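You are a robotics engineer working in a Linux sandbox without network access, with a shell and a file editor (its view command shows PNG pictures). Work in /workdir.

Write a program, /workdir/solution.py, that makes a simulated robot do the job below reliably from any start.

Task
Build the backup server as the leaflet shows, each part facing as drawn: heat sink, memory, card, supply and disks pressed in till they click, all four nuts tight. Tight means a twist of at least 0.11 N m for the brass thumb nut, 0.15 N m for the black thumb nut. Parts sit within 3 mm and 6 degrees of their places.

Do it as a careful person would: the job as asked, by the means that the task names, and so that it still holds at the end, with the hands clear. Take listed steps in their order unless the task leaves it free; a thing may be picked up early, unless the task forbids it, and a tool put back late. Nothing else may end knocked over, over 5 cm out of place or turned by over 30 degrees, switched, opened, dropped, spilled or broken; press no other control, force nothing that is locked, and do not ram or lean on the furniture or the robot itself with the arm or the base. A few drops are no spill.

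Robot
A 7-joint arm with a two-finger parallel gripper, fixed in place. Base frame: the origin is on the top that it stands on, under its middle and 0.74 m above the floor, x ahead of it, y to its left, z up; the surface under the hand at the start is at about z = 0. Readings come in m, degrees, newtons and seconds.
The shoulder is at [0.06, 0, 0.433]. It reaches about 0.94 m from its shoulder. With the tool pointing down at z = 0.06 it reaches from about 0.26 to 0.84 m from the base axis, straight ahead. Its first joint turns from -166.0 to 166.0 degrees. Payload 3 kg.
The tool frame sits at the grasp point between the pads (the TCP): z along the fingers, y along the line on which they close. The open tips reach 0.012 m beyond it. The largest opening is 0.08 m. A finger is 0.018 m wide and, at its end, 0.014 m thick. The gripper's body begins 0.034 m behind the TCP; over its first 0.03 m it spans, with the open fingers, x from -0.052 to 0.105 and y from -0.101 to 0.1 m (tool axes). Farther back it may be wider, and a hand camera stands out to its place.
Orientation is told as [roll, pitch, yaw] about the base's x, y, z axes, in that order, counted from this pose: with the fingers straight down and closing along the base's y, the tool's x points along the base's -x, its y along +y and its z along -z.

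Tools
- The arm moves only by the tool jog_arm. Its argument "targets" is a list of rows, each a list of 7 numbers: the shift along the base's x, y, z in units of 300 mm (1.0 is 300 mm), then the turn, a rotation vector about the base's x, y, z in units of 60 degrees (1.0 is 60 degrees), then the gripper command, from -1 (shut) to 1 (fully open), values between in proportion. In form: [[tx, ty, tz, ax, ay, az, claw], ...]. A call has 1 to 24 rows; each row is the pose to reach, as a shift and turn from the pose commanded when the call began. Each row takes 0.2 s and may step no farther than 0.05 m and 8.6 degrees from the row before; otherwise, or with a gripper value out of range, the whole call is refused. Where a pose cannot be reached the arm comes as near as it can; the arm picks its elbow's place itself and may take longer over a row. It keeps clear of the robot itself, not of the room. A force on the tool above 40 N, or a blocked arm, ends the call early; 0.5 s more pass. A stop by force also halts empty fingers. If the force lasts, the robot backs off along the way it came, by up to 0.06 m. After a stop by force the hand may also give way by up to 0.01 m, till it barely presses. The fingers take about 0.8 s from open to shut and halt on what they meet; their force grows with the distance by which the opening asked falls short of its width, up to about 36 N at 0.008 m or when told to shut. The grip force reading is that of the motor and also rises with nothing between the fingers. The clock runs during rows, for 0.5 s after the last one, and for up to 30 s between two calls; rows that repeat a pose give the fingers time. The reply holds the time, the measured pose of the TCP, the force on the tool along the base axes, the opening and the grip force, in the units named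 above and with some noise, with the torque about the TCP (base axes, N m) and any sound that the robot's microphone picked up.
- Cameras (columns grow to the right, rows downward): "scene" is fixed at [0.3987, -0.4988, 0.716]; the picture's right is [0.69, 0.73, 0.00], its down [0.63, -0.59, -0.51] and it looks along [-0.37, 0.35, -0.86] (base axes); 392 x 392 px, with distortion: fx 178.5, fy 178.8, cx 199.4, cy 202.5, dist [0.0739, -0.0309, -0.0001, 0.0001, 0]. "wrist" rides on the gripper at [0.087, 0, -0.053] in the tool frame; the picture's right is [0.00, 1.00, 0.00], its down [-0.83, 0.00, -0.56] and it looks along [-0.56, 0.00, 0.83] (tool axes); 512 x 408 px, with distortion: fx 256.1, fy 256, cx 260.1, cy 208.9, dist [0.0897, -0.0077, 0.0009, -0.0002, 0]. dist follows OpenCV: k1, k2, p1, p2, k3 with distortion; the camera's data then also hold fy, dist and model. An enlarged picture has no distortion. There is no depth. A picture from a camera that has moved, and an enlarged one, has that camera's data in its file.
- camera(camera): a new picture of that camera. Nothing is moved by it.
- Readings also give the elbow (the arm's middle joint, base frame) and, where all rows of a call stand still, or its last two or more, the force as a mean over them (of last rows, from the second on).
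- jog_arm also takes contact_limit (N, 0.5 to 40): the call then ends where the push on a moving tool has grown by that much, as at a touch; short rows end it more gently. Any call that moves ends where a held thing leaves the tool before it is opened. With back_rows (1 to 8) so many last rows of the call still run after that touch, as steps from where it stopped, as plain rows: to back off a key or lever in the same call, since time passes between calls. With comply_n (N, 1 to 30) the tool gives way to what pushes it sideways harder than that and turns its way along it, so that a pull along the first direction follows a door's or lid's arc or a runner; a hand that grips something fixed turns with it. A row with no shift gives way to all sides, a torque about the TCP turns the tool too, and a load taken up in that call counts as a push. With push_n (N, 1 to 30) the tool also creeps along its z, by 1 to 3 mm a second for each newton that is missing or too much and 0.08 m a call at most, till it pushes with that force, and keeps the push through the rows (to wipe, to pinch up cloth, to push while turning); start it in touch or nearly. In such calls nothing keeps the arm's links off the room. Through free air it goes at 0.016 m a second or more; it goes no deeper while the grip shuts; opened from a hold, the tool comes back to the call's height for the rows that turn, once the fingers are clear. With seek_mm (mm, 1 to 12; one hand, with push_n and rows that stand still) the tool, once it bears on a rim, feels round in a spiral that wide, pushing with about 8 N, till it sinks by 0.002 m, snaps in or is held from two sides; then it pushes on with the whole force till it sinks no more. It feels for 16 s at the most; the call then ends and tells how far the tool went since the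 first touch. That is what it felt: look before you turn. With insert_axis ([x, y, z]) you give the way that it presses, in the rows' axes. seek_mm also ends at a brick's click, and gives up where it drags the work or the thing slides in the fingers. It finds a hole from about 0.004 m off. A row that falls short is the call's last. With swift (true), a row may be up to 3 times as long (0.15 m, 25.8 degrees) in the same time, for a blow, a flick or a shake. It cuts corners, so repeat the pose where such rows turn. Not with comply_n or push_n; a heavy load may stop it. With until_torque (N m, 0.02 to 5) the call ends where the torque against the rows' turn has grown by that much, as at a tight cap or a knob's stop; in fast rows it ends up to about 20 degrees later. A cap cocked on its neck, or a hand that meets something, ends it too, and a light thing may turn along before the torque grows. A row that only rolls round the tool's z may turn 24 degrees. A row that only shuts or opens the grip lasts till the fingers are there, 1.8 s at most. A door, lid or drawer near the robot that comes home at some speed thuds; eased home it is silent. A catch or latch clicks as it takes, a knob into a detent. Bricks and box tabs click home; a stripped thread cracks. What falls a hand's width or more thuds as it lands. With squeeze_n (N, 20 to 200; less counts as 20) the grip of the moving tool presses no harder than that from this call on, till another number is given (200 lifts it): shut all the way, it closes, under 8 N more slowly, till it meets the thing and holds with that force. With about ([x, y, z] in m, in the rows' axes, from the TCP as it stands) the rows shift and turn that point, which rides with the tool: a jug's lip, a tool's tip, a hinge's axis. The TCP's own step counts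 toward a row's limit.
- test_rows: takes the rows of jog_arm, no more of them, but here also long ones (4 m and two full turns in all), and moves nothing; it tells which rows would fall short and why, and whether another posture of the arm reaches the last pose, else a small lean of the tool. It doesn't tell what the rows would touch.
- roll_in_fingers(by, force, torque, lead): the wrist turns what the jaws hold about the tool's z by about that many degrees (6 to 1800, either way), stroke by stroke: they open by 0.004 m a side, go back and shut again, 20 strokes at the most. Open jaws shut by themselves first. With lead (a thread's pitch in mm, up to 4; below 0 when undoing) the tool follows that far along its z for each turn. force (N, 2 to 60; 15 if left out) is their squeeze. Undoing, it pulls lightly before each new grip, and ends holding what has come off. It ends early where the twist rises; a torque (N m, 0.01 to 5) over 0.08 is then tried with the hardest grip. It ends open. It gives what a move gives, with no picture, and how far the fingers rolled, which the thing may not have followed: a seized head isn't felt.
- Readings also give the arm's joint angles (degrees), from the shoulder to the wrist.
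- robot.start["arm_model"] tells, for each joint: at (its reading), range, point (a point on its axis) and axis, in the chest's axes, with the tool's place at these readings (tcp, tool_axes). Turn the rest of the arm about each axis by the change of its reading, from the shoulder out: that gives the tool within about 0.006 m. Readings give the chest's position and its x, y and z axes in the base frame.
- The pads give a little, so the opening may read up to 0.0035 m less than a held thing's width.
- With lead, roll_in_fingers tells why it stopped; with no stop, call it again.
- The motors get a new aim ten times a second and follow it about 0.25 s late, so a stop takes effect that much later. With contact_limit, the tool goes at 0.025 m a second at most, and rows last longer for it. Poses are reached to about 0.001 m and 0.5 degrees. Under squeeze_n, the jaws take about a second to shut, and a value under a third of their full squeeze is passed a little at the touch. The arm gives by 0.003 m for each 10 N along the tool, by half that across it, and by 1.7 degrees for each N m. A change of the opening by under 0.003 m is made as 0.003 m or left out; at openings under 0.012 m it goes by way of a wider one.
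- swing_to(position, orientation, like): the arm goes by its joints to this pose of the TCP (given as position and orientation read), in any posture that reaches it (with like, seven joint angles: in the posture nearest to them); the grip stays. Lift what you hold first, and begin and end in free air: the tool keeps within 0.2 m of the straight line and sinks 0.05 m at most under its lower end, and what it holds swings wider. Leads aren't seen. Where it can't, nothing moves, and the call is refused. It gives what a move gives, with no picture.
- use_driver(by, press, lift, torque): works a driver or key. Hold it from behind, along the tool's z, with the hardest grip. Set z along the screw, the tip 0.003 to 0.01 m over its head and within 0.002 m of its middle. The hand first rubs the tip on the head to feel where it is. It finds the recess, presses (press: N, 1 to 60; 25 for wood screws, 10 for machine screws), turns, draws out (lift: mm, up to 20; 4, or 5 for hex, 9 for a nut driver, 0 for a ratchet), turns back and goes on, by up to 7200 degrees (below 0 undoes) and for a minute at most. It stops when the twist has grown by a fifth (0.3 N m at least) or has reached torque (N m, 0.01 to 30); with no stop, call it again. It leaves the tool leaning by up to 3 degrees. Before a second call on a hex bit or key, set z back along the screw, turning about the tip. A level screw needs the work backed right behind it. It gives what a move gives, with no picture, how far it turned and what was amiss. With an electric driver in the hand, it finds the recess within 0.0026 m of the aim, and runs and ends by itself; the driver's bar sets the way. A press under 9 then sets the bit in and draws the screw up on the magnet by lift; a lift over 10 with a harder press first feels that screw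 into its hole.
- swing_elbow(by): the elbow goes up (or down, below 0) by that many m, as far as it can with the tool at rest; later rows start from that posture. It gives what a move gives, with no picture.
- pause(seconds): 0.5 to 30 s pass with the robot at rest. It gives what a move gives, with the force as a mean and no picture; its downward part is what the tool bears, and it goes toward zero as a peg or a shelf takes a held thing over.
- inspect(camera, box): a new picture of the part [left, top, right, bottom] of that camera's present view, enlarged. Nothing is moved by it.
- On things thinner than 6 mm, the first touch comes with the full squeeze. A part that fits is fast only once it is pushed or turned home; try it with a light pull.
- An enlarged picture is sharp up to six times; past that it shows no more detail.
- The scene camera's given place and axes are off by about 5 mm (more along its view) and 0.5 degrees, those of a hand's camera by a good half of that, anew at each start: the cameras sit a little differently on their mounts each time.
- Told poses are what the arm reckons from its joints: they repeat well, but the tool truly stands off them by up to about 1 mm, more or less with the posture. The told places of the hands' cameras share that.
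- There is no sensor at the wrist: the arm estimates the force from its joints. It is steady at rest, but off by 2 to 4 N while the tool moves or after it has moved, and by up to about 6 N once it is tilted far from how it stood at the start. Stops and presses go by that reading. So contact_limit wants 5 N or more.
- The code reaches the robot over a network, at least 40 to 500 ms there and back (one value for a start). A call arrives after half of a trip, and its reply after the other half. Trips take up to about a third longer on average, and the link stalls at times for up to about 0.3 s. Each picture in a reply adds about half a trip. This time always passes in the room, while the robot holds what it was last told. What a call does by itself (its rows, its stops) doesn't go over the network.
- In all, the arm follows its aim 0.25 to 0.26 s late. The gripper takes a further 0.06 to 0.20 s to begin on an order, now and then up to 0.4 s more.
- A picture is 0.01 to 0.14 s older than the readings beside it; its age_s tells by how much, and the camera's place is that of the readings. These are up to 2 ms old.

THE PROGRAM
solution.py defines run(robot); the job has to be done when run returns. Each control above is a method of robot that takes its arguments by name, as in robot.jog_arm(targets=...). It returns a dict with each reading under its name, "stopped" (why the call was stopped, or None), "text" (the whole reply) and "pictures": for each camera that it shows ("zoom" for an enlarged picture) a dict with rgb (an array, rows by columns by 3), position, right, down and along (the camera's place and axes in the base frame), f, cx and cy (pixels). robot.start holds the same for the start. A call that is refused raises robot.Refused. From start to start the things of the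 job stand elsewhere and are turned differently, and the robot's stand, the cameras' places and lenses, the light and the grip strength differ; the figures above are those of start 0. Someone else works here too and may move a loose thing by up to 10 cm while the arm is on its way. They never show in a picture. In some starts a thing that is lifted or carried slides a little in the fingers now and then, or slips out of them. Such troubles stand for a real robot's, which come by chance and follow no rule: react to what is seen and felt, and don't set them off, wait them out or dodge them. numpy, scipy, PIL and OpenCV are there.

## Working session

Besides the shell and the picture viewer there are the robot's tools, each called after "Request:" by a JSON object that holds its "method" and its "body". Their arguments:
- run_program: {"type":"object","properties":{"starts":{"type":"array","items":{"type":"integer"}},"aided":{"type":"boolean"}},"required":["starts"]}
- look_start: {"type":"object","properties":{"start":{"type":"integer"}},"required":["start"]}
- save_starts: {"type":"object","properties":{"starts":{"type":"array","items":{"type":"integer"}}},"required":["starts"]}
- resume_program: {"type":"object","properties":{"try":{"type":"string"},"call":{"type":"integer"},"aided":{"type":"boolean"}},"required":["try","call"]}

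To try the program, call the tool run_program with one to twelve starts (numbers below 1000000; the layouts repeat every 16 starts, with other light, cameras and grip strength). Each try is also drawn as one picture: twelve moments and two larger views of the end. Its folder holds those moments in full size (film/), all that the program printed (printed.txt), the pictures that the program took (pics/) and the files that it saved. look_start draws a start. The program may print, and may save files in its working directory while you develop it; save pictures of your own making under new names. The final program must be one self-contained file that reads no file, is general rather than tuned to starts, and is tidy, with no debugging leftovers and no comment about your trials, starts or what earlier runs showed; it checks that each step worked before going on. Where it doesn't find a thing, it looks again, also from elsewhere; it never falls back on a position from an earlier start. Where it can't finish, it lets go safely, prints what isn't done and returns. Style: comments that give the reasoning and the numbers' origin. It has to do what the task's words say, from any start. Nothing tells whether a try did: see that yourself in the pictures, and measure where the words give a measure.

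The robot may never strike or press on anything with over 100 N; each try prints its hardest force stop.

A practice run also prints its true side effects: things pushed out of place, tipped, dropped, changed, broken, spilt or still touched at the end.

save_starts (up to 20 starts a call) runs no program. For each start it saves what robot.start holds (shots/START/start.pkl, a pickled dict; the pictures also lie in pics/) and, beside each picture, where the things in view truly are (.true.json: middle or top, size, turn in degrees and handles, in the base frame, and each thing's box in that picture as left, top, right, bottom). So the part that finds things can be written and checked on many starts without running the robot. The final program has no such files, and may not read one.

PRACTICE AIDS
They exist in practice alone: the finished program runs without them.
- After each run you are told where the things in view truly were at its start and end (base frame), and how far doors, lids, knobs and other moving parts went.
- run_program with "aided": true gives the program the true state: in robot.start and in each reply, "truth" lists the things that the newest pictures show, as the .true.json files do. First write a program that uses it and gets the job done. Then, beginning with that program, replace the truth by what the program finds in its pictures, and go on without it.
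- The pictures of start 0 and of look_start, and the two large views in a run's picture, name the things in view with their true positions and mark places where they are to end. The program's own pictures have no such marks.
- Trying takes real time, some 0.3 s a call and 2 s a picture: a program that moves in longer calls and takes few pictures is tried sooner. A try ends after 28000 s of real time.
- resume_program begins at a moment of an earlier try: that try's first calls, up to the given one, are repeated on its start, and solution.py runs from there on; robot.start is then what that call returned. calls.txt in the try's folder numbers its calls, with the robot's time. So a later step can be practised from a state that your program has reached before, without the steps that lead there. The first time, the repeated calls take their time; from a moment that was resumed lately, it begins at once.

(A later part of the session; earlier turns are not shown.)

```bash
cd /workdir && cat src/50_handling.py src/60_building.py
```

```text
# ---------------------------------------------------------------------------------------------------------------------
# Handling: picking a part up and bringing it to its place
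# ---------------------------------------------------------------------------------------------------------------------

# Where each part is gripped: a point in its frame (mm), the closing line's yaw (0 is along y) and its width there (mm).
# The tips reach 6 mm past the point, which keeps them clear of the rims and neighbours at the part's place.
DISK_HOLDS = [((18, 0, 108), 90, 29.4), ((0, 0, 88), 90, 69.7)]
HOLDS = {BOARD: [((*CHIPSET, 12), 0, 22), ((*CHIPSET, 22.5), 90, 22)],
         BRASS_NUT: [((0, 0, 17), 0, 17.5)],
         PROCESSOR: [((0, 0, 7.8), yaw, 33.8) for yaw in (0, 90)],
         HEAT_SINK: [((0, 0, 23), yaw, 46) for yaw in (0, 90)],
         MEMORY: [((0, 0, 21), 90, 68)],
         CARD: [((0, -12, 36), 90, 13.8), ((0, 0, 35), 0, 44)],
         SUPPLY: [((0, 0, 27), 0, 43.3)],
         FAN: [((0, 0, 40), 90, 15), ((0, 0, 39), 0, 50)],
         DISKS["blue"]: DISK_HOLDS, DISKS["orange"]: DISK_HOLDS,
         BAR: [((0, 0, 8), 90, 16)],
         BLACK_NUT: [((0, 0, 16), 0, 22.5)]}
PAD_POINT = 6 * MM  # beyond the TCP
PLAY, RELEASE = 9 * MM, 5 * MM  # the fingers open this much wider than the part, to take it and to let it go
TOUCH = 7  # N; the force reading wanders by up to 4 N while the arm moves
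MAT_LEVEL = Boxes.of([(-1000, 1000, -1000, 1000, -100, MAT / MM)])
CARRY_FLOOR = Boxes.of([(-1000, 1000, -1000, 1000, -100, 50)])  # room for a low thing that someone has moved


class Grip:
    def __init__(self, tool, width, cost=0.0):
        self.tool, self.width, self.cost = tool, width, cost  # `tool` is the tool's pose in the part's frame

    def opening(self, play):
        return min(self.width + play, FULL_OPENING)


def grips(kind):
    """All grips on a kind of part, the straight and deep ones first."""
    found = []
    for rank, (point, yaw, width) in enumerate(HOLDS[kind]):
        for turn, lean, back in itertools.product(range(0, 360, 180 if kind.period else 15), range(-132, 133, 11), (0, 3)):
            tool = Pose(np.array(point) * MM, tool_turn(yaw + turn, lean)) @ Pose(-(PAD_POINT + back * MM) * Z)
            found.append(Grip(tool, width * MM, 0.2 * rank + 0.15 * back + 0.8 * bool(lean) + abs(lean) / 60))
    room = HAND.gaps(*stack([grip.tool for grip in found]), kind.hull)
    return sorted((grip for grip, gap in zip(found, room) if gap > 0.002), key=lambda grip: grip.cost)


def alike(kind, pose):
    """All poses in which a part looks as it does in this one."""
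    return [pose @ at(0, 0, 0, yaw) for yaw in range(0, 360, kind.period or 15)]


class Handler:
    def __init__(self, scene):
        self.scene, self.arm = scene, scene.arm
        self.held = self.grip = None
        self.grips = {kind: grips(kind) for kind in KINDS}
        self.bench = None  # the place that the mainboard came from: flat, free and easy to reach

    def ease(self, tool, clearance):
        """How comfortably the tool gets to a pose and away again: up to 2, and below 0 where it cannot."""
        if tool.R[2, 2] > -0.35 or clearance.to_things([tool]) < 0.001 or HAND.gaps(*stack([tool]), MAT_LEVEL)[0] < 0.002:
            return -1
        above, back = tool.shifted(0.08 * Z), tool @ Pose(-0.05 * Z)
        way = line(tool, above) + line(tool, back)
        gap = min(clearance.to_things(way), 0.5 * clearance.to_body(way) + 0.001)
        if gap < 0.001:
            return -1
        choices, room = posture_choices([tool, above], self.arm.q)
        if len(choices):
            room = room[clearance.of_links(choices) > 0.012]
        return min(gap / 0.006, 1) + min(room.max() / 10, 1) if len(room) and room.max() > 2 else -1

    def choose(self, thing, goals):
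        """The best grip with the best of the goals for it, or None if no grip suits both the part and a goal."""
        ground = Boxes.of([span(thing.middle / MM, 120, 120, -50, min(thing.lowest, MAT) / MM - 0.3)])
        obstacles, known = Boxes.join([self.scene.obstacles(thing), ground]), {}

        def ease(tool, opening):
            key = tuple(np.round(np.r_[tool.t * 10, tool.R.ravel(), opening * 10], 2) + 0)
            if key not in known:
                known[key] = self.ease(tool, Clearance(obstacles, opening))
            return known[key]

        best, choice = -math.inf, None
        for grip in self.grips[thing.kind]:
            if 6 - grip.cost < best:
                break
            tool = thing.pose @ grip.tool
            here = ease(tool, grip.opening(PLAY))
            for goal in goals if here > 0 and here + 4 - grip.cost > best else []:
                there = ease(goal @ grip.tool, grip.opening(RELEASE))
                turn = norm(turn_between(self.arm.aim.R, tool.R)) + norm(turn_between(thing.pose.R, goal.R))
                score = here + 2 * there - turn / 900 - grip.cost
                if there > 0 and score > best:
                    best, choice = score, (grip, goal)
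        if choice:
            LOG("choose", thing.kind.name, best, "cost", choice[0].cost, "width", choice[0].width / MM, len(known))
        return choice

    def travelling(self):
        load = self.held and self.held.kind.hull.placed(self.grip.tool.inv)
        return Clearance(Boxes.join([self.scene.obstacles(self.held), CARRY_FLOOR]), self.arm.opening, load)

    def way_out(self, tool):
        """The shortest way, straight up and then away from the robot, to open air."""
        clearance, outward = self.travelling(), unit((tool.t - SHOULDER) * [1, 1, 0])
        for up, out in sorted(itertools.product(np.arange(0, 0.22, 0.01), np.arange(0, 0.07, 0.01)), key=sum):
            above = tool.shifted(up * Z)
            if clearance.is_open(above.shifted(out * outward)) and clearance.to_things([above]) > 0.02:
                return above, above.shifted(out * outward)
        raise Trouble("no open air above " + np.array2string(tool.t, precision=3))

    def rise(self):
        self.arm.go(*self.way_out(self.arm.aim))

    def come_over(self, hover, *onward):
        """Travels to high above a pose and sinks to it, in a posture that can go on through further poses."""
        above, outside = self.way_out(hover)
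        self.arm.travel([outside, above, hover, *onward], self.travelling())
        self.arm.go(above, hover)

    def pick(self, thing, goals):
        """Picks a part up with a grip that also suits one of the goals; returns that goal, or None if no grip does."""
        arm, scene, kind = self.arm, self.scene, thing.kind
        for _ in range(4):
            choice = self.choose(thing, goals)
            if not choice:
                return None
            grip, goal = choice
            arm.set_opening(grip.opening(PLAY))
            planned = thing.pose @ grip.tool
            self.come_over(planned @ Pose(-0.05 * Z), planned)
            if not scene.refresh(thing):
                scene.lose(thing)
                raise Trouble("the " + kind.name + " is no longer where it was")
            tool = thing.pose @ grip.tool
            LOG("pick", kind.name, "off plan", (tool.t - planned.t) / MM, turn_between(planned.R, tool.R))
            if (norm(tool.t - planned.t) < 0.01 and norm(turn_between(planned.R, tool.R)) < 8
                    and self.ease(tool, Clearance(scene.obstacles(thing), arm.opening)) > 0):
                break
            self.rise()
        else:
            raise Trouble("the " + kind.name + " is not seen the same way twice")
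        arm.settle(tool @ Pose(-0.02 * Z))
        if arm.shift(tool.t - arm.pose.t, step=0.004, contact_limit=TOUCH) and norm(tool.t - arm.pose.t) > 0.003:
            raise Trouble("the fingers met something beside the " + kind.name)
        arm.set_opening(0)
        LOG("  gripped", arm.width / MM, (arm.pose.t - tool.t) / MM)
        if not -0.0045 < arm.width - grip.width < 0.003:  # the pads give by up to 3.5 mm
            arm.set_opening(grip.opening(PLAY))
            raise Trouble("the fingers did not close on the " + kind.name)
        if kind is BOARD and self.bench is None:
            self.bench = thing.pose
        self.held, self.grip = thing, Grip(thing.pose.inv @ arm.pose, grip.width)
        thing.level = None
        arm.go(arm.aim.shifted(0.025 * Z), step=0.006)
        self.rise()
        return goal

    def held_pose(self):
        return self.arm.pose @ self.grip.tool.inv

    def has_dropped(self):
        return self.held is not None and self.arm.width < min(self.grip.width - 0.006, self.grip.width / 2)

    def look_at_load(self):
        """Measures how the part sits in the fingers now; returns how far (m) its far corners are from where they were."""
        thing, kind = self.held, self.held.kind
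        before = thing.pose = self.held_pose()
        view = self.scene.close_up(before @ kind.shape.corners, 0.015)
        firm, slid = (self.scene.measure(kind, before, [view], spread, self.grip.tool.t)
                      for spread in ((0.8, 0.8, 0.4, 0.7, 0.7, 1.2), (3, 3, 4, 5, 5, 4)))
        pose, sureness = slid if slid[1] > firm[1] + 0.06 else firm
        LOG("  load", view.name, firm[1], slid[1], (before.inv @ pose).t / MM, turn_between(np.eye(3), (before.inv @ pose).R))
        if self.has_dropped() or sureness < 0.35:
            raise Trouble("the " + kind.name + " is not in the fingers as it was")
        thing.pose = pose
        self.grip = Grip(pose.inv @ self.arm.pose, self.grip.width)
        return norm(pose @ kind.shape.corners - before @ kind.shape.corners).max()

    def lower(self, goal, beyond):
        """Lowers the held part till it touches or is a little beyond a pose; returns how far it stays above that."""
        way = (self.held_pose().t - goal.t)[2] + beyond
        self.arm.shift(-way * Z, step=0.002 if way < 0.035 else 0.004, contact_limit=TOUCH)
        if self.has_dropped():
            raise Trouble("the " + self.held.kind.name + " slipped out")
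        LOG("  lowered", (self.held_pose().t - goal.t) / MM, self.arm.force)
        return (self.held_pose().t - goal.t)[2]

    def release(self):
        """Lets go and draws the hand back to where the camera sees the part."""
        self.held.pose = self.held_pose()
        self.arm.set_opening(self.grip.opening(RELEASE))
        self.held = None
        self.arm.go(self.arm.aim @ Pose(-0.02 * Z), step=0.005)
        self.arm.go(self.arm.aim @ Pose(-0.03 * Z))

    def set_down(self, goal):
        thing, tool = self.held, goal @ self.grip.tool
        self.come_over(tool.shifted(0.02 * Z), tool)
        self.look_at_load()
        self.arm.settle((goal @ self.grip.tool).shifted(0.012 * Z))
        self.lower(goal, 0.004)
        self.release()
        thing.level = Thing(thing.kind, goal).lowest
        self.rise()

    def stopovers(self, thing):
        """Lists of poses to set a part down in, for a better grip: upright first, then as it lies but in the open."""
        kind, scene = thing.kind, self.scene
        # A nut is so short that the hand, turned on its side, only clears the table if the nut is set on something tall.
        tops = [other.pose @ (other.kind.shape.high * Z) for other in scene.things
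                if other.kind in (SUPPLY, HEAT_SINK) and other is not thing and other.pose.tilt < 8 and not kind.period]
        spots = [] if self.bench is None else [self.bench.t]
        for turn, points in ((np.eye(3), spots + tops), (thing.pose.R, spots)):
            for point in points:
                poses = []
                for yaw in range(0, 360, 15):
                    resting = Thing(kind, Pose(R=rot(2, yaw) @ turn))
                    poses.append(resting.pose.shifted(point - [*resting.middle[:2], resting.lowest]))
                if norm(thing.middle - poses[0] @ kind.shape.middle) > 0.005:
                    yield poses

    def fetch(self, thing, goals):
        """Gets a part into the fingers in a grip that suits one of the goals, setting it down in between if need be."""
        for _ in range(4):
            goal = self.pick(thing, goals)
            if goal:
                return goal
            stopover = next(filter(None, (self.pick(thing, poses) for poses in self.stopovers(thing))), None)
            if not stopover:
                break
            self.set_down(stopover)
        raise Trouble("no grip suits the " + thing.kind.name)


# ---------------------------------------------------------------------------------------------------------------------
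# Building, in the leaflet's order
# ---------------------------------------------------------------------------------------------------------------------

PITCH = {BRASS_NUT: 0.8 * MM, BLACK_NUT: 1 * MM}  # M5 and M6


class Step:
    """A part's seat in the frame of its base. `entry` is how far above that it first meets a rim or stud, and `slack`
    how far above it a light push leaves it (mm)."""

    def __init__(self, kind, base, place, height, entry, slack=0, clicks=False):
        self.kind, self.base, self.seat = kind, base, at(*place, height)
        self.entry, self.slack, self.clicks = entry * MM, slack * MM, clicks
        self.thing = None


def leaflet_steps():
    studs = [np.add(BOARD_PLACE, hole) for hole in HOLES]
    return ([Step(BOARD, CHASSIS, BOARD_PLACE, STANDOFF, 15)]
            + [Step(BRASS_NUT, CHASSIS, stud, STANDOFF + BOARD_TOP, 12, 5) for stud in studs]
            + [Step(PROCESSOR, BOARD, SOCKET, BOARD_TOP, 12), Step(HEAT_SINK, BOARD, SOCKET, BOARD_TOP + 6, 6, 2, True)]
            + [Step(MEMORY, BOARD, slot, BOARD_TOP, 7, 8, True) for slot in MEMORY_SLOTS]
            + [Step(CARD, BOARD, CARD_SLOT, BOARD_TOP, 7, 7, True), Step(SUPPLY, CHASSIS, SUPPLY_PLACE, FLOOR, 14, 2, True)]
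            + [Step(FAN, CHASSIS, place, FLOOR, 24) for place in FAN_PLACES]
            + [Step(DISKS[colour], CHASSIS, bay, FLOOR, 55, 8, True) for colour, bay in zip(DISK_ORDER, BAYS)]
            + [Step(BAR, CHASSIS, (POSTS[0][0], 0), SHOULDER_OF_POST, 22.3)]
            + [Step(BLACK_NUT, CHASSIS, post, SHOULDER_OF_POST + 9.6, 12.7, 6) for post in POSTS])


class Builder(Handler):
    def base(self, step):
        return next(thing for thing in self.scene.things if thing.kind is step.base)

    def seat(self, step):
        return self.base(step).pose @ step.seat

    def look_at_base(self, step):
        """Measures the chassis or the board round a seat, and moves all that is built so far along with it."""
        base, scene = self.base(step), self.scene
        view = scene.close_up(self.seat(step).t[None], 0.045 + step.kind.shape.radius)
        pose, sureness = scene.measure(base.kind, base.pose, [view], (1.5, 1.5, 0.7, 0.2, 0.2, 0.5), step.seat.t)
        LOG("  base", view.name, sureness, ((pose @ step.seat).t - self.seat(step).t) / MM, turn_between(base.pose.R, pose.R))
        if sureness < 0.2:
            raise Trouble("the " + base.kind.name + " is not seen where it was")
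        change = pose @ base.pose.inv
        for thing in scene.things:
            if thing.fitted:
                thing.pose = change @ thing.pose

    def press(self, step):
        """Pushes the held part in, ever harder, till it clicks."""
        arm = self.arm
        for push in (14, 22, 30, 30):
            if "snap" in arm.heard or self.has_dropped():
                break
            arm.run_rows([arm.aim] * 6, push_n=push, insert_axis=[0, 0, -1])
            LOG("  pushed", push, (self.held_pose().t - self.seat(step).t) / MM, arm.force, arm.heard)
        arm.go(arm.pose.shifted(0.0005 * Z))
        return "snap" in arm.heard

    def insert(self, step, facing):
        """Lines the held part up over its seat and puts it in; returns whether it went home."""
        arm = self.arm
        self.look_at_load()
        self.look_at_base(step)
        goal = self.seat(step) @ facing
        arm.settle((goal @ self.grip.tool).shifted((step.entry + 0.004) * Z), self.grip.tool.inv.t)
        arm.heard = ""
        short = self.lower(goal, 0.002)
        if step.clicks:
            return short < step.slack + 0.003 and self.press(step)
        return short < step.slack + 0.002

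    def put_in(self, step):
        arm, scene = self.arm, self.scene
        goals = alike(step.kind, self.seat(step))
        if self.held:
            clearance = Clearance(scene.obstacles(self.held), self.grip.opening(RELEASE))
            goal = max(goals, key=lambda goal: self.ease(goal @ self.grip.tool, clearance))
        else:
            loose = [thing for thing in scene.things if thing.kind is step.kind and not thing.fitted]
            if not loose:
                raise Trouble("the " + step.kind.name + " is not to be found")
            goal = self.fetch(max(loose, key=lambda thing: thing.pose.tilt), goals)
        thing, facing, tool = self.held, self.seat(step).inv @ goal, goal @ self.grip.tool
        hover = tool.shifted((step.entry + 0.012) * Z)
        self.come_over(hover, tool)
        for _ in range(3):
            if self.insert(step, facing):
                break
            arm.go(arm.aim.shifted((hover.t - arm.aim.t) * Z), step=0.005)
        else:
            raise Trouble("the " + step.kind.name + " does not go in")
        self.release()
        seat = self.seat(step) @ facing
        thing.pose = seat.shifted(step.slack * Z * (step.kind in PITCH))
        view = scene.close_up(thing.pose @ step.kind.shape.corners, 0.012)
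        pose, sureness = scene.measure(step.kind, thing.pose, [view], (1.2, 1.2, 0.5, 0.5, 0.5, 2))
        LOG("  seated", view.name, sureness, (thing.pose.inv @ pose).t / MM, turn_between(thing.pose.R, pose.R))
        if sureness < 0.4 or norm(pose.t - thing.pose.t) > 0.003:
            scene.lose(thing)
            raise Trouble("the " + step.kind.name + " does not sit right")
        thing.pose, thing.fitted, step.thing = pose, True, thing
        if step.kind is BOARD:
            self.look_at_base(step)
            thing.pose = pose
        self.rise()

    def stroke_room(self, nut, grip, clearance):
        """How far (degrees) the hand can turn a nut back and forth from a grip, up to 60 each way."""
        angles = np.arange(0, 61, 2)
        free = []
        for side in SIDES:
            origins, turns = stack([nut @ at(0, 0, 0, side * angle) @ grip.tool for angle in angles])
            gaps = np.minimum(clearance.moving.gaps(origins, turns, clearance.obstacles) - 0.001,
                              body_gaps(clearance.moving, origins, turns))
            free.append(np.argmin(np.r_[gaps > 0.0005, False]) - 1)
        return 2 * min(free)

    def turning_grip(self, nut, clearance):
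        """The grip on a nut that allows the longest strokes, and half their length."""
        best, choice = 0, None
        for grip in self.grips[nut.kind]:
            if 3 - grip.cost / 2 < best:
                break
            room = self.stroke_room(nut.pose, grip, clearance) if grip.tool.R[2, 2] < -0.6 else 0
            score = math.log(max(room, 1), 60) * 3 - grip.cost / 2 - norm(turn_between(self.arm.aim.R, nut.pose.R @ grip.tool.R)) / 900
            while room >= 8 and score > best:
                if all(self.ease(nut.pose @ at(0, 0, 0, side * room) @ grip.tool, clearance) > 0 for side in SIDES):
                    best, choice = score, (grip, room)
                    break
                room, score = room * 0.7, score + 3 * math.log(0.7, 60)
        if not choice:
            raise Trouble("no room to turn the " + nut.kind.name)
        LOG("turning", best, "cost", choice[0].cost, "room", choice[1])
        return choice

    def tighten(self, step):
        """Runs a nut down stroke by stroke, till it resists with well over the twist that is asked."""
        arm, scene, nut, pitch = self.arm, self.scene, step.thing, PITCH[step.kind]
        opening = self.grips[nut.kind][0].opening(7 * MM)
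        way = max((nut.pose.t - self.seat(step).t)[2], 0)
        nut.pose = Pose(nut.pose.t - way * Z, rot(2, nut.pose.yaw))
        grip, room = self.turning_grip(nut, Clearance(scene.obstacles(nut), opening))

        def tool(angle, height):
            return nut.pose @ Pose(height * Z, rot(2, angle)) @ grip.tool

        nut.pose = nut.pose.shifted(way * Z)
        arm.set_opening(opening)
        self.come_over(tool(0, 0) @ Pose(-0.05 * Z), tool(0, 0), tool(room, -way), tool(0, -way), tool(-room, -way))
        view = scene.close_up(nut.pose @ nut.kind.shape.corners, 0.012)
        nut.pose = scene.measure(nut.kind, nut.pose, [view], (1.2, 1.2, 0.5, 0.05, 0.05, 0.05))[0]
        arm.settle(tool(0, 0) @ Pose(-0.015 * Z))
        offset = arm.aim.t - arm.pose.t
        if arm.follow([tool(0, 0).shifted(offset)], step=0.004, contact_limit=TOUCH):
            raise Trouble("the fingers met something beside the " + nut.kind.name)
        turned, angle, strokes = 0, 0, []
        while turned < way / pitch * 360 + 720 and (len(strokes) < 3 or max(strokes[-3:]) > 14):
            height = -min(turned / 360 * pitch, way)
            arm.opening = opening
            arm.go(arm.aim, *(tool(a, height) for a in np.linspace(angle, room, 5)))
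            arm.set_opening(0)
            if abs(arm.width - grip.width) > 0.004:
                raise Trouble("the fingers did not close on the " + nut.kind.name)
            before = arm.pose
            stopped = arm.follow([tool(a, height - 0.0005) for a in np.linspace(room, -room, 5)], until_torque=0.28)
            strokes.append(-turn_between(before.R, arm.pose.R)[2])
            turned, angle = turned + strokes[-1], room - strokes[-1]
            LOG("   ", round(turned), round(strokes[-1]), arm.reply["wrist_torque"][2], arm.force, arm.width / MM, stopped and stopped[:40])
        arm.set_opening(opening)
        arm.go(*(tool(a, -way) for a in np.linspace(angle, 0, 3)), tool(0, -way) @ Pose(-0.05 * Z))
        nut.pose = nut.pose.shifted(-way * Z)
        view = scene.close_up(nut.pose @ nut.kind.shape.corners, 0.012)
        pose, sureness = scene.measure(nut.kind, nut.pose, [view], (0.7, 0.7, 3, 0.05, 0.05, 0.05))
        LOG("  tight", view.name, sureness, (pose.t - nut.pose.t) / MM, "turned", turned, "of", way / pitch * 360)
        self.rise()

    def recover(self):
        """Gets the hand clear after trouble, and finds whatever has gone missing."""
        if self.has_dropped():
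            self.held.pose = self.held_pose()
            self.scene.lose(self.held)
            self.held = None
        self.rise()
        if self.scene.missing() and not self.held:
            self.scene.find_again()

    def do(self, step):
        for attempt in range(5):
            try:
                if attempt:
                    self.recover()
                if not step.thing:
                    self.put_in(step)
                if step.kind in PITCH:
                    self.tighten(step)
                return
            except (Trouble, self.arm.robot.Refused) as trouble:
                print(f"{step.kind.name}: {trouble}")
                LOG("TROUBLE", _calls[0], trouble)
        raise Trouble("gave up on the " + step.kind.name)
```

```bash
cd /workdir && cat dev/debug.py dev/full.py dev/lib.py dev/mk.sh dev/l.sh dev/show.py; ls runs | tail -8; du -sh runs; df -h . | tail -1
```

```text
import pickle, time, base64, zlib, re
np.set_printoptions(suppress=True, linewidth=220, precision=2)
_log = open("log.txt", "a")
def LOG(*a):
    print(*[("%.2f" % x if isinstance(x, float) else x) for x in a], file=_log, flush=True)
_shots = [0]; _calls = [0]
_shoot = Scene.shoot
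def _shoot_saved(self, box):
    view = _shoot(self, box); _shots[0] += 1
    state = dict(rgb=cv2.imencode(".png", view.rgb)[1], told=(view.told.t, view.told.R), f=view.f, centre=view.centre, mount=(self.mount.t, self.mount.R), white=self.white,
                 tool=(self.arm.pose.t, self.arm.pose.R), width=self.arm.width, things=[(t.kind.name, t.pose.t, t.pose.R) for t in self.things])
    view.name = "v%03d" % _shots[0]
    pickle.dump(state, open(view.name + ".pkl", "wb"))
    return view
Scene.shoot = _shoot_saved
_trace = open("trace.txt", "a")
class Counted:
    def __init__(self, robot):
        self._robot = robot; self.start = robot.start; self.Refused = robot.Refused
    def __getattr__(self, name):
        def call(**k):
            _calls[0] += 1
            short = {a: b for a, b in k.items() if a not in ("targets", "position", "orientation", "like", "camera")}
            try:
                r = getattr(self._robot, name)(**k)
            except self._robot.Refused as e:
                _calls[0] -= 1; print("--", name, {a: np.round(b, 3).tolist() for a, b in k.items() if a != "targets"}, "REFUSED", e, file=_trace, flush=True); raise
            text = [l for l in r["text"].split("\n") if l and not re.match(r"(time_s|position|orientation|ft_force|wrist_torque|width|grasp_force|joint angles|elbow|chest)", l)]
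            if name == "inspect": print(_calls[0], "v%03d" % (_shots[0] + 1), file=_trace, flush=True)
            elif "position" in r: print(_calls[0], name, len(k.get("targets", [])), short, "t", r["time_s"], np.array(r["position"]) * 1000, r["orientation"], "F", r["ft_force"], "T", r["wrist_torque"], "w", r["width"], r["grasp_force"], ("q %s" % np.round(r["joint angles"]).astype(int) if name == "swing_to" else ""), "|", " / ".join(text).replace("joints allow a turn about the tool's z of", "roll"), file=_trace, flush=True)
            else: print(_calls[0], name, " / ".join(text)[:300], file=_trace, flush=True)
            return r
        return call
_KIND = {k.name: k for k in KINDS + [CHASSIS, LEAFLET]}
def checkpoint(scene, name, builder=None):
    P = lambda p: (p.t.tolist(), p.R.tolist())
    arm = scene.arm
    state = dict(calls=_calls[0], shots=_shots[0], mount=P(scene.mount), white=list(map(float, scene.white)), camera=P(scene.camera), aim=P(arm.aim), opening=arm.opening,
                 lens={k: (np.array(v).tolist() if k != "rgb" else v.shape) for k, v in scene.lens.items() if k in ("rgb", "f", "cx", "cy", "dist")},
                 things=[(t.kind.name, P(t.pose), t.fitted) for t in scene.things], leaflet=P(scene.leaflet.pose),
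                 bench=builder and builder.bench and P(builder.bench), steps=builder and [scene.things.index(s.thing) for s in builder.steps if s.thing])
    open("cp_%s.txt" % name, "w").write(repr(state)); LOG("== checkpoint", name, _calls[0], "cpu", time.process_time())
def restore(robot, state):
    _calls[0], _shots[0] = state["calls"], state["shots"]
    if "position" not in robot.start: robot.start = robot.pause(seconds=0.5)
    arm = Arm(robot); arm.opening = state["opening"]; arm.aim = Pose(*state["aim"])
    scene = Scene.__new__(Scene); scene.arm = arm; scene.lens = dict(state["lens"]); scene.lens["rgb"] = np.zeros(state["lens"]["rgb"], np.uint8)
    scene.camera, scene.mount, scene.white = Pose(*state["camera"]), Pose(*state["mount"]), np.array(state["white"])
    scene.things, scene.sketches, scene.last_seen = [], {}, None
    for name, pose, fitted in state["things"]:
        scene.things.append(Thing(_KIND[name], Pose(*pose))); scene.things[-1].fitted = fitted
    scene.chassis = scene.things[0]; scene.leaflet = Thing(LEAFLET, Pose(*state["leaflet"]))
    return scene
STOP = 99
def run(robot):
    robot=Counted(robot)
    if STATE:
        scene=restore(robot,STATE)
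    else:
        scene=Scene(Arm(robot)); scene.set_up(); scene.survey(); scene.arm.set_opening(0)
    b=Builder(scene); b.steps=leaflet_steps(); done=0
    if STATE:
        b.bench=STATE.get('bench') and Pose(*STATE['bench']); fitted=STATE.get('steps') or []; done=len(fitted)
        for step,i in zip(b.steps,fitted): step.thing=scene.things[i]
    else: checkpoint(scene,'s',b)
    for i,step in enumerate(b.steps):
        if done<=i<STOP:
            b.do(step); checkpoint(scene,str(i),b)
    print('done',_calls,_shots)
import glob, pickle, sys, time
for _f in sorted(glob.glob('/workdir/src/*.py')): exec(compile(open(_f).read(), _f, 'exec'))
np.set_printoptions(suppress=True, linewidth=200, precision=3)
def hand_screen(width):
    b=fingers(width); return Shape([(c,h+0.0015,False,None) for c,h in zip(b.centres,b.halves)])
def loadview(f, mount=Pose()):
    r=pickle.load(open(f,'rb')); p=r['pictures']; p=p.get('zoom') or p.get('wrist')
    v=View(p,mount); v.name=f.split('/')[-1][:-4]
    if 'tool' in r: v.tool=Pose(*r['tool']); v.screens=[(hand_screen(r['width_']),v.tool)]
    return v
def overlay(v, items, scale=1, gamma=0.7, n=1500):
    im=(255*(v.rgb[:,:,::-1]/255.)**gamma).astype(np.uint8)
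    im=cv2.resize(im,None,fx=scale,fy=scale,interpolation=cv2.INTER_CUBIC)
    for shape,pose in items:
        pts,tg=along(*v.edge_samples(shape,pose,n))
        if not len(pts): continue
        px=v.project(pose@pts); o,s=v.nearest_edges(px,v.normals(pose@pts,tg@pose.R.T),4)
        good=(abs(o[:,8])<1.0)&(s[:,8]>0.3)
        for q,g in zip((px+0.5)*scale-0.5,good):
            cv2.circle(im,(int(round(q[0]*16)),int(round(q[1]*16))),10,(0,255,0) if g else (255,0,255),-1,cv2.LINE_AA,4)
    cv2.putText(im,getattr(v,'name',''),(3,12),0,0.45,(0,255,255))
    return im
def tile(ims, cols, out='/tmp/m.png'):
    h=max(i.shape[0] for i in ims); w=max(i.shape[1] for i in ims); rows=-(-len(ims)//cols)
    W=np.zeros((rows*h,cols*w,3),np.uint8)
    for k,i in enumerate(ims): W[k//cols*h:k//cols*h+i.shape[0],k%cols*w:k%cols*w+i.shape[1]]=i
    cv2.imwrite(out,W)
import json
NAMES={'server chassis':CHASSIS,'mainboard':BOARD,'processor':PROCESSOR,'cooling fan':FAN,'clamp bar':BAR,'brass thumb nut':BRASS_NUT,'heat sink':HEAT_SINK,'memory module':MEMORY,'network card':CARD,'power supply':SUPPLY,'hard disk':DISKS['blue'],'black thumb nut':BLACK_NUT}
def truth(s):
    th={}
    for f in glob.glob(f'/workdir/shots/{s%16}/pics/*.true.json'):
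        for t in json.load(open(f))['things']: th[(t['name'],tuple(t['centre']))]=t
    return list(th.values())
def rectify(v,pose,xr,yr,res):
    xs=np.arange(xr[0],xr[1],res); ys=np.arange(yr[1],yr[0],-res); P=np.stack([*np.meshgrid(xs,ys),np.zeros((len(ys),len(xs)))],-1)*MM
    return cv2.remap(np.ascontiguousarray(v.rgb[:,:,::-1]),v.project(pose@P).astype(np.float32),None,cv2.INTER_LINEAR)
def LOG(*a): print(*[("%.2f" % x if isinstance(x, float) else x) for x in a])
BYNAME={k.name:k for k in KINDS+[CHASSIS]}
def loadv(f):
    r=pickle.load(open(f,'rb')); R=r['told'][1]
    pic=dict(rgb=cv2.imdecode(r['rgb'],1),position=r['told'][0],right=R[:,0],down=R[:,1],along=R[:,2],f=r['f'],cx=r['centre'][0]+0.2,cy=r['centre'][1]+0.2)
    tool=Pose(*r['tool']); things=[Thing(BYNAME[n],Pose(t,R)) for n,t,R in r['things']]
    v=View(pic,Pose(*r['mount']),[(hand_screen(r['width']),tool)]+[(t.kind.shape,t.pose) for t in things],r['white']); v.name=f.split('/')[-1][:-4]; v.tool=tool; v.things=things; v.width=r['width']
    return v
def offline_scene(v):
    s=Scene.__new__(Scene); s.things=list(v.things); s.sketches={}; s.chassis=next(t for t in s.things if t.kind is CHASSIS); s.leaflet=Thing(LEAFLET,s.chassis.pose@at(0,140,0)); s.white=v.white
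    return s
class FakeArm:
    q=np.array([0,20,0,130,0,30,0.]); opening=0.03; width=0.03; aim=pose=Pose([.4,0,.3],DOWN); random=np.random.default_rng(0)
def load_state(run,name):
    st=eval(open(f'/workdir/runs/{run}/cp_{name}.txt').read()); s=Scene.__new__(Scene); s.arm=FakeArm(); s.things=[]; s.sketches={}
    for n,p,f in st['things']: s.things.append(Thing(BYNAME[n],Pose(*p))); s.things[-1].fitted=f
    s.chassis=s.things[0]; s.leaflet=Thing(LEAFLET,Pose(*st['leaflet'])); s.camera=Pose(*st['camera']); s.mount=Pose(*st['mount']); s.white=np.array(st['white'])
    return s
#!/bin/bash
# usage: mk.sh program.py [run folder] [checkpoint] ; builds a development solution.py
cd /workdir; cat src/*.py dev/debug.py > solution.py
if [ -n "$2" ]; then echo "STATE = $(cat runs/$2/cp_$3.txt)" >> solution.py; grep -o "'calls': [0-9]*" runs/$2/cp_$3.txt; else echo "STATE = None" >> solution.py; fi
cat $1 >> solution.py; (cd /tmp; python3 /workdir/solution.py) && echo built
#!/bin/bash
# shows log and trace of the newest run
cd /workdir; r=${2:-$(ls runs | tail -1)}; echo $r
case $1 in l) cut -c1-200 runs/$r/log.txt;; t) cut -c1-400 runs/$r/trace.txt;; esac
exec(open('/workdir/dev/lib.py').read())
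# usage: show.py run cols scale v... : saved views with the things known at that time drawn in
run=sys.argv[1]; run=sorted(glob.glob('/workdir/runs/*'))[-1].split('/')[-1] if run=='.' else run
ims=[]
for n in sys.argv[4:]:
    v=loadv(f'/workdir/runs/{run}/v{int(n.rstrip("r")):03d}.pkl')
    ims.append(overlay(v,[] if n.endswith('r') else [(t.kind.shape,t.pose) for t in v.things if v.shows(v.project(t.middle),-400)],float(sys.argv[3]),n=500))
tile(ims,int(sys.argv[2]))
020_start3
021_start3
022_start3
023_start3
024_start3
025_start3
026_start3
026_start9
753M	runs
/dev/vda        252G  2.2G   80G   3% /
```

```bash
cd /workdir && ls runs/024_start3 | grep -v '^v' ; ls runs/025_start3 | grep -v '^v'; ls runs/026_start3 | grep -v '^v'; tail -30 runs/024_start3/log.txt | cut -c1-220; echo; tail -20 runs/025_start3/log.txt | cut -c1-220
```

```text
calls.txt
cp_3.txt
cp_4.txt
cp_5.txt
cp_6.txt
cp_7.txt
cp_8.txt
cp_9.txt
cp_nuts.txt
film
film.png
log.txt
pics
printed.txt
solution.py
trace.txt
calls.txt
film
film.png
log.txt
printed.txt
solution.py
trace.txt
calls.txt
cp_0.txt
cp_1.txt
cp_2.txt
cp_s.txt
film
film.png
log.txt
pics
printed.txt
solution.py
trace.txt
  pushed 12 [-0.36 -0.01  0.11] [0.19 2.09 7.03] []
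  pushed 20 [-0.4  -0.22 -0.19] [-1.68  2.31 16.35] []
  pushed 28 [-0.3  -0.22 -0.19] [-2.88  2.94 24.16] []
  refresh v085 [0.85, 0.16] [371.15  39.13   8.35] -89.00 0.30
  flat 0.83 [371.32  39.01   8.29] -88.98 0.02
  seated [-0.45 -0.37  0.07] [ 0.16 -0.15  0.14]
== checkpoint 8 442 cpu 8.64
choose fan 4.58 cost 0.45 width 15.00 40
  refresh v086 [0.97] [ 273.74 -309.58    8.37] 90.38 0.08
  flat 0.96 [ 273.78 -309.53    8.31] 90.41 0.02
pick fan off plan [-0.3  -0.92 -1.57] [-0.21 -0.1  -0.04]
    settle [-0.12  0.3   0.31] [-0.22 -0.11 -0.09]
  gripped 14.40 [ 0.12  0.41 -0.11]
  load v087 0.82 [ 0.58 -1.42  0.27] [-0.02  1.11  0.41]
  base v088 0.75 [ 0.4  -2.15  0.56] [0.14 0.09 0.17]
    settle [ 0.1  -0.57 -0.02] [-0.19 -0.04 -0.04]
    settle [-0.4  -0.07  0.08] [-0.19 -0.04 -0.14]
  lowered True [ 0.   -0.43  0.02] [0.8 0.9 1.8]
  refresh v089 [0.88] [250.12 -59.91   9.09] -88.84 0.29
  flat 0.87 [249.75 -60.11   8.78] -88.79 0.03
  seated [0.1  0.73 0.21] [-0.12 -0.1   0.24]
== checkpoint 9 470 cpu 9.67
choose fan 5.63 cost 0.00 width 15.00 6
  refresh v090 [0.96] [ 274.08 -254.39    8.39] 90.42 0.09
  flat 0.96 [ 274.06 -254.36    8.34] 90.42 0.02
pick fan off plan [ 0.3  -0.76 -1.34] [-0.17 -0.03 -0.  ]
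    settle [-0.05 -0.65  0.04] [-0.21 -0.21  0.22]
    settle [ 0.35  0.45 -0.36] [-0.21 -0.21  0.22]
    settle [ 0.35  0.35 -0.36] [-0.21 -0.21  0.22]
  gripped 14.40 [ 1.25  0.25 -0.44]

every row is in reach
ok  0.1 [-27.   2.  39. 148.  91.  -0. -88.] [-28.   4.  38. 148.  94.  -2. -92.] [-28.   4.  38. 148.  93.  -2. -90.] [520.  -4. 263.]
ok  0.2 [-28.   4.  38. 148.  93.  -2. -90.] [-29.   6.  38. 148.  98.  -4. -96.] [-28.   6.  37. 148.  98.  -4. -96.] [506. -16. 245.]
ok  0.3 [-28.   6.  37. 148.  98.  -4. -96.] [ -29.    9.   38.  148.  101.   -6. -100.] [ -31.    9.   40.  147.  102.   -6. -101.] [491. -26. 227.]
ok  0.4 [ -31.    9.   40.  147.  102.   -6. -101.] [ -30.   11.   37.  148.  104.   -7. -104.] [ -29.   11.   37.  148.  104.   -7. -103.] [475. -35. 210.]
ok  0.5 [ -29.   11.   37.  148.  104.   -7. -103.] [ -31.   14.   37.  148.  108.   -9. -108.] [ -32.   13.   38.  150.  101.   -9. -101.] [457. -43. 194.]
ok  0.6 [ -32.   13.   38.  150.  101.   -9. -101.] [ -32.   16.   37.  148.  111.  -11. -112.] [ -33.   16.   38.  150.  104.  -11. -104.] [437. -49. 178.]
ok  0.7 [ -33.   16.   38.  150.  104.  -11. -104.] [ -32.   19.   36.  148.  114.  -12. -116.] [ -34.   18.   38.  149.  111.  -12. -113.] [417. -53. 164.]
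ok  0.8 [ -34.   18.   38.  149.  111.  -12. -113.] [ -33.   21.   36.  148.  117.  -14. -120.] [ -35.   21.   39.  150.  111.  -14. -112.] [395. -56. 151.]
ok  0.9 [ -35.   21.   39.  150.  111.  -14. -112.] [ -34.   23.   36.  148.  121.  -16. -124.] [ -36.   24.   38.  149.  118.  -16. -121.] [373. -57. 140.]
ok  1.0 [ -36.   24.   38.  149.  118.  -16. -121.] [ -35.   26.   35.  148.  124.  -18. -128.] [ -34.   25.   34.  148.  125.  -17. -129.] [350. -56. 130.]
every row is in reach
[ -34.6   26.3   35.3  147.4  125.7  -18.6 -129.4] [ 0.35 -0.06  0.13]
[ -38.9   25.3   39.2  147.6  128.   -19.8 -132.4]
```

```bash
cd /workdir && cut -c1-200 runs/026_start3/log.txt | grep -v "^    [0-9]" | grep -v settle | head -90
```

```text
chassis [np.float64(0.64), np.float64(0.3)]
mount [ 1.43 -1.92 -3.22] [-0.23  0.2  -0.34] chassis [297.77 -45.98   0.  ] -89.64 leaflet [ -5.24 165.43  -0.07] -0.32 [np.float64(0.67), np.float64(0.67), np.float64(0.49), np.float64(0.27), np.flo
swing [  18.  -24.  -36.  170.  -27.   33. -124.] [174.2633767078977, -185.7366232921023, 174.2633767078977, -185.7366232921023, 174.2633767078977, -185.7366232921023]
  v010 power supply 0.73 0.74 [ 186. -296.   26.] -90 2
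  v011 clamp bar 0.62 0.50 [ 346. -467.   12.] 90 0
  v012 clamp bar 0.53 0.42 [ 380. -468.   10.] 90 0
  v013 orange disk 0.76 0.68 [ 344. -274.   68.] -90 0
  v014 orange disk 0.72 0.66 [ 391. -379.   68.] -90 1
  v015 blue disk 0.82 0.74 [ 437. -379.   68.] -90 1
  v016 blue disk 0.80 0.70 [ 344. -379.   67.] -90 0
  v017 blue disk 0.78 0.69 [ 390. -274.   67.] -90 0
  v018 blue disk 0.67 0.62 [ 436. -274.   68.] 90 0
  v019 fan 0.82 0.88 [ 274. -309.   34.] 90 0
  v020 fan 0.68 0.72 [ 274. -254.   34.] 90 0
  v021 brass thumb nut 0.50 0.25 [ 415. -468.    7.] 176 104
  v022 black thumb nut 0.83 0.71 [ 199. -404.   18.] -1 1
  v023 black thumb nut 0.80 0.65 [  74. -367.   10.] -1 1
  v028 clamp bar 0.92 0.95 [ 324. -468.   12.] 90 1
swing [ 72.  34. -49. 118. 165. -33.  93.] [-59.09606787929263, 300.9039321207074, -59.09606787929263, 300.9039321207074, -59.09606787929263, 300.9039321207074]
  v033 mainboard 0.71 0.65 [351. 342.  20.] -89 0
  v034 heat sink 0.77 0.73 [197. 299.  24.] 90 3
  v035 card 0.75 0.67 [284. 200.  28.] -89 1
  v036 memory module 0.74 0.80 [350. 200.  23.] 91 1
  v037 memory module 0.72 0.72 [400. 203.  22.] 91 1
  v038 processor 0.75 0.58 [188. 372.   5.] 1 1
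  v039 brass thumb nut 0.84 0.75 [195. 233.  21.] -1 1
  v040 brass thumb nut 0.79 0.73 [196. 184.  22.] 0 0
== checkpoint s 83 cpu 12.84
choose mainboard 5.67 cost 0.20 width 22.00 8
  refresh v041 [0.7, 0.25] [352.39 341.89   8.11] -88.56 0.14
  flat 0.70 [352.4 341.9   8.1] -88.54 0.01
pick mainboard off plan [ 1.16 -0.39 -0.48] [0.08 0.12 0.02]
  gripped 21.60 [-0.07 -0.07 -0.  ]
  load v042 0.68 0.68 [ 0.19 -0.17  0.06] [-0.11 -0.02 -0.06]
  base v043 0.22 [ 1.26 -0.57 -0.06] [-0.01  0.05 -0.11]
  lowered [-0.11 -0.51  0.2 ] [-0.5  1.4  0.4]
  seated v044 0.69 [0.76 0.16 0.32] [0.08 0.17 0.31]
  base v045 0.23 [ 0.02 -0.07 -0.01] [0.02 0.01 0.02]
== checkpoint 0 107 cpu 14.09
choose brass thumb nut 5.27 cost 0.00 width 17.50 72
  refresh v046 [0.73] [196.21 233.4    8.45] -1.84 0.16
  flat 0.73 [196.21 233.31   8.35] -1.87 0.01
pick brass thumb nut off plan [ 1.33  0.07 -1.95] [ 0.69 -0.17 -1.2 ]
  gripped 16.60 [ 0.08 -0.51  0.45]
  load v047 0.80 0.81 [ 0.25 -0.26  0.31] [ 0.39  0.6  -0.02]
  base v048 0.22 [0.98 0.04 0.99] [ 0.2  -0.13 -0.16]
  lowered [-0.14  0.36  4.08] [1.3 1.3 1.2]
  seated v049 0.75 [-0.48 -0.42 -0.59] [-0.07  0.04  0.32]
turning 2.19 cost 0.00 room 20
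  tight v051 0.76 [-0.16 -0.9  -0.46] turned 2252.60 of 1983.25
== checkpoint 1 317 cpu 18.46
choose brass thumb nut 4.76 cost 1.17 width 17.50 192
  refresh v052 [0.73] [196.1  183.     8.17] 0.64 0.26
  flat 0.73 [196.11 182.94   8.13] 0.65 0.03
pick brass thumb nut off plan [-0.23 -0.63 -2.53] [-0.08 -0.35  0.27]
  gripped 17.00 [ 0.75  0.12 -0.49]
  load v053 0.80 0.81 [1.16 0.08 0.27] [0.38 0.33 0.07]
  base v054 0.54 [-1.05 -0.75 -0.3 ] [-0.08  0.25  0.18]
  lowered [0.34 0.25 5.09] [1.9 0.6 2.1]
  seated v055 0.75 [-0.02  0.49  0.19] [-0.12  0.09  0.18]
turning 2.98 cost 0.00 room 60
  tight v057 0.77 [-0.67  0.15  0.57] turned 2427.09 of 2334.22
== checkpoint 2 442 cpu 21.59
choose processor 3.55 cost 0.65 width 33.80 140
  refresh v058 [0.09] [187.75 367.33   5.32] 1.43 1.79
TROUBLE 447 the processor is no longer where it was
swing [   7.   42.   48.  145.  -85.   30. -140.] [152.86970365661028, -207.13029634338972, 152.86970365661028, -207.13029634338972, 152.86970365661028, -207.13029634338972]
  v063 processor 0.87 0.80 [195. 369.  20.] 1 3
choose processor 3.88 cost 0.45 width 33.80 144
  refresh v064 [0.65] [194.81 368.08  14.38] 1.16 1.45
  flat 0.66 [196.55 368.45  16.42] 1.53 0.01
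pick processor off plan [ 0.42 -0.58 -0.46] [ 1.42 -2.68  0.03]
  gripped 0.00 [0.26 0.35 0.78]
TROUBLE 479 the fingers did not close on the processor
choose processor 3.74 cost 0.45 width 33.80 152
  refresh v065 [0.2] [199.11 363.73  18.94] 2.09 2.09
TROUBLE 485 the processor is no longer where it was
  v070 processor 0.80 0.60 [198. 350.  14.] 4 4
choose processor 3.71 cost 0.65 width 33.80 136
  refresh v071 [0.16] [197.63 350.71  14.95] 6.90 9.35
TROUBLE 501 the processor is no longer where it was
  v076 processor 0.79 0.64 [197. 350.  16.] 5 4
choose processor 3.75 cost 0.65 width 33.80 152
  refresh v077 [0.15] [197.83 350.96  14.68] 7.06 5.76
TROUBLE 516 the processor is no longer where it was
```

```bash
cd /workdir && export OPENBLAS_NUM_THREADS=1 && python3 dev/show.py 026_start3 3 1 38r 58r 63r 64r 65r 70r
```

```text
(no output)
```

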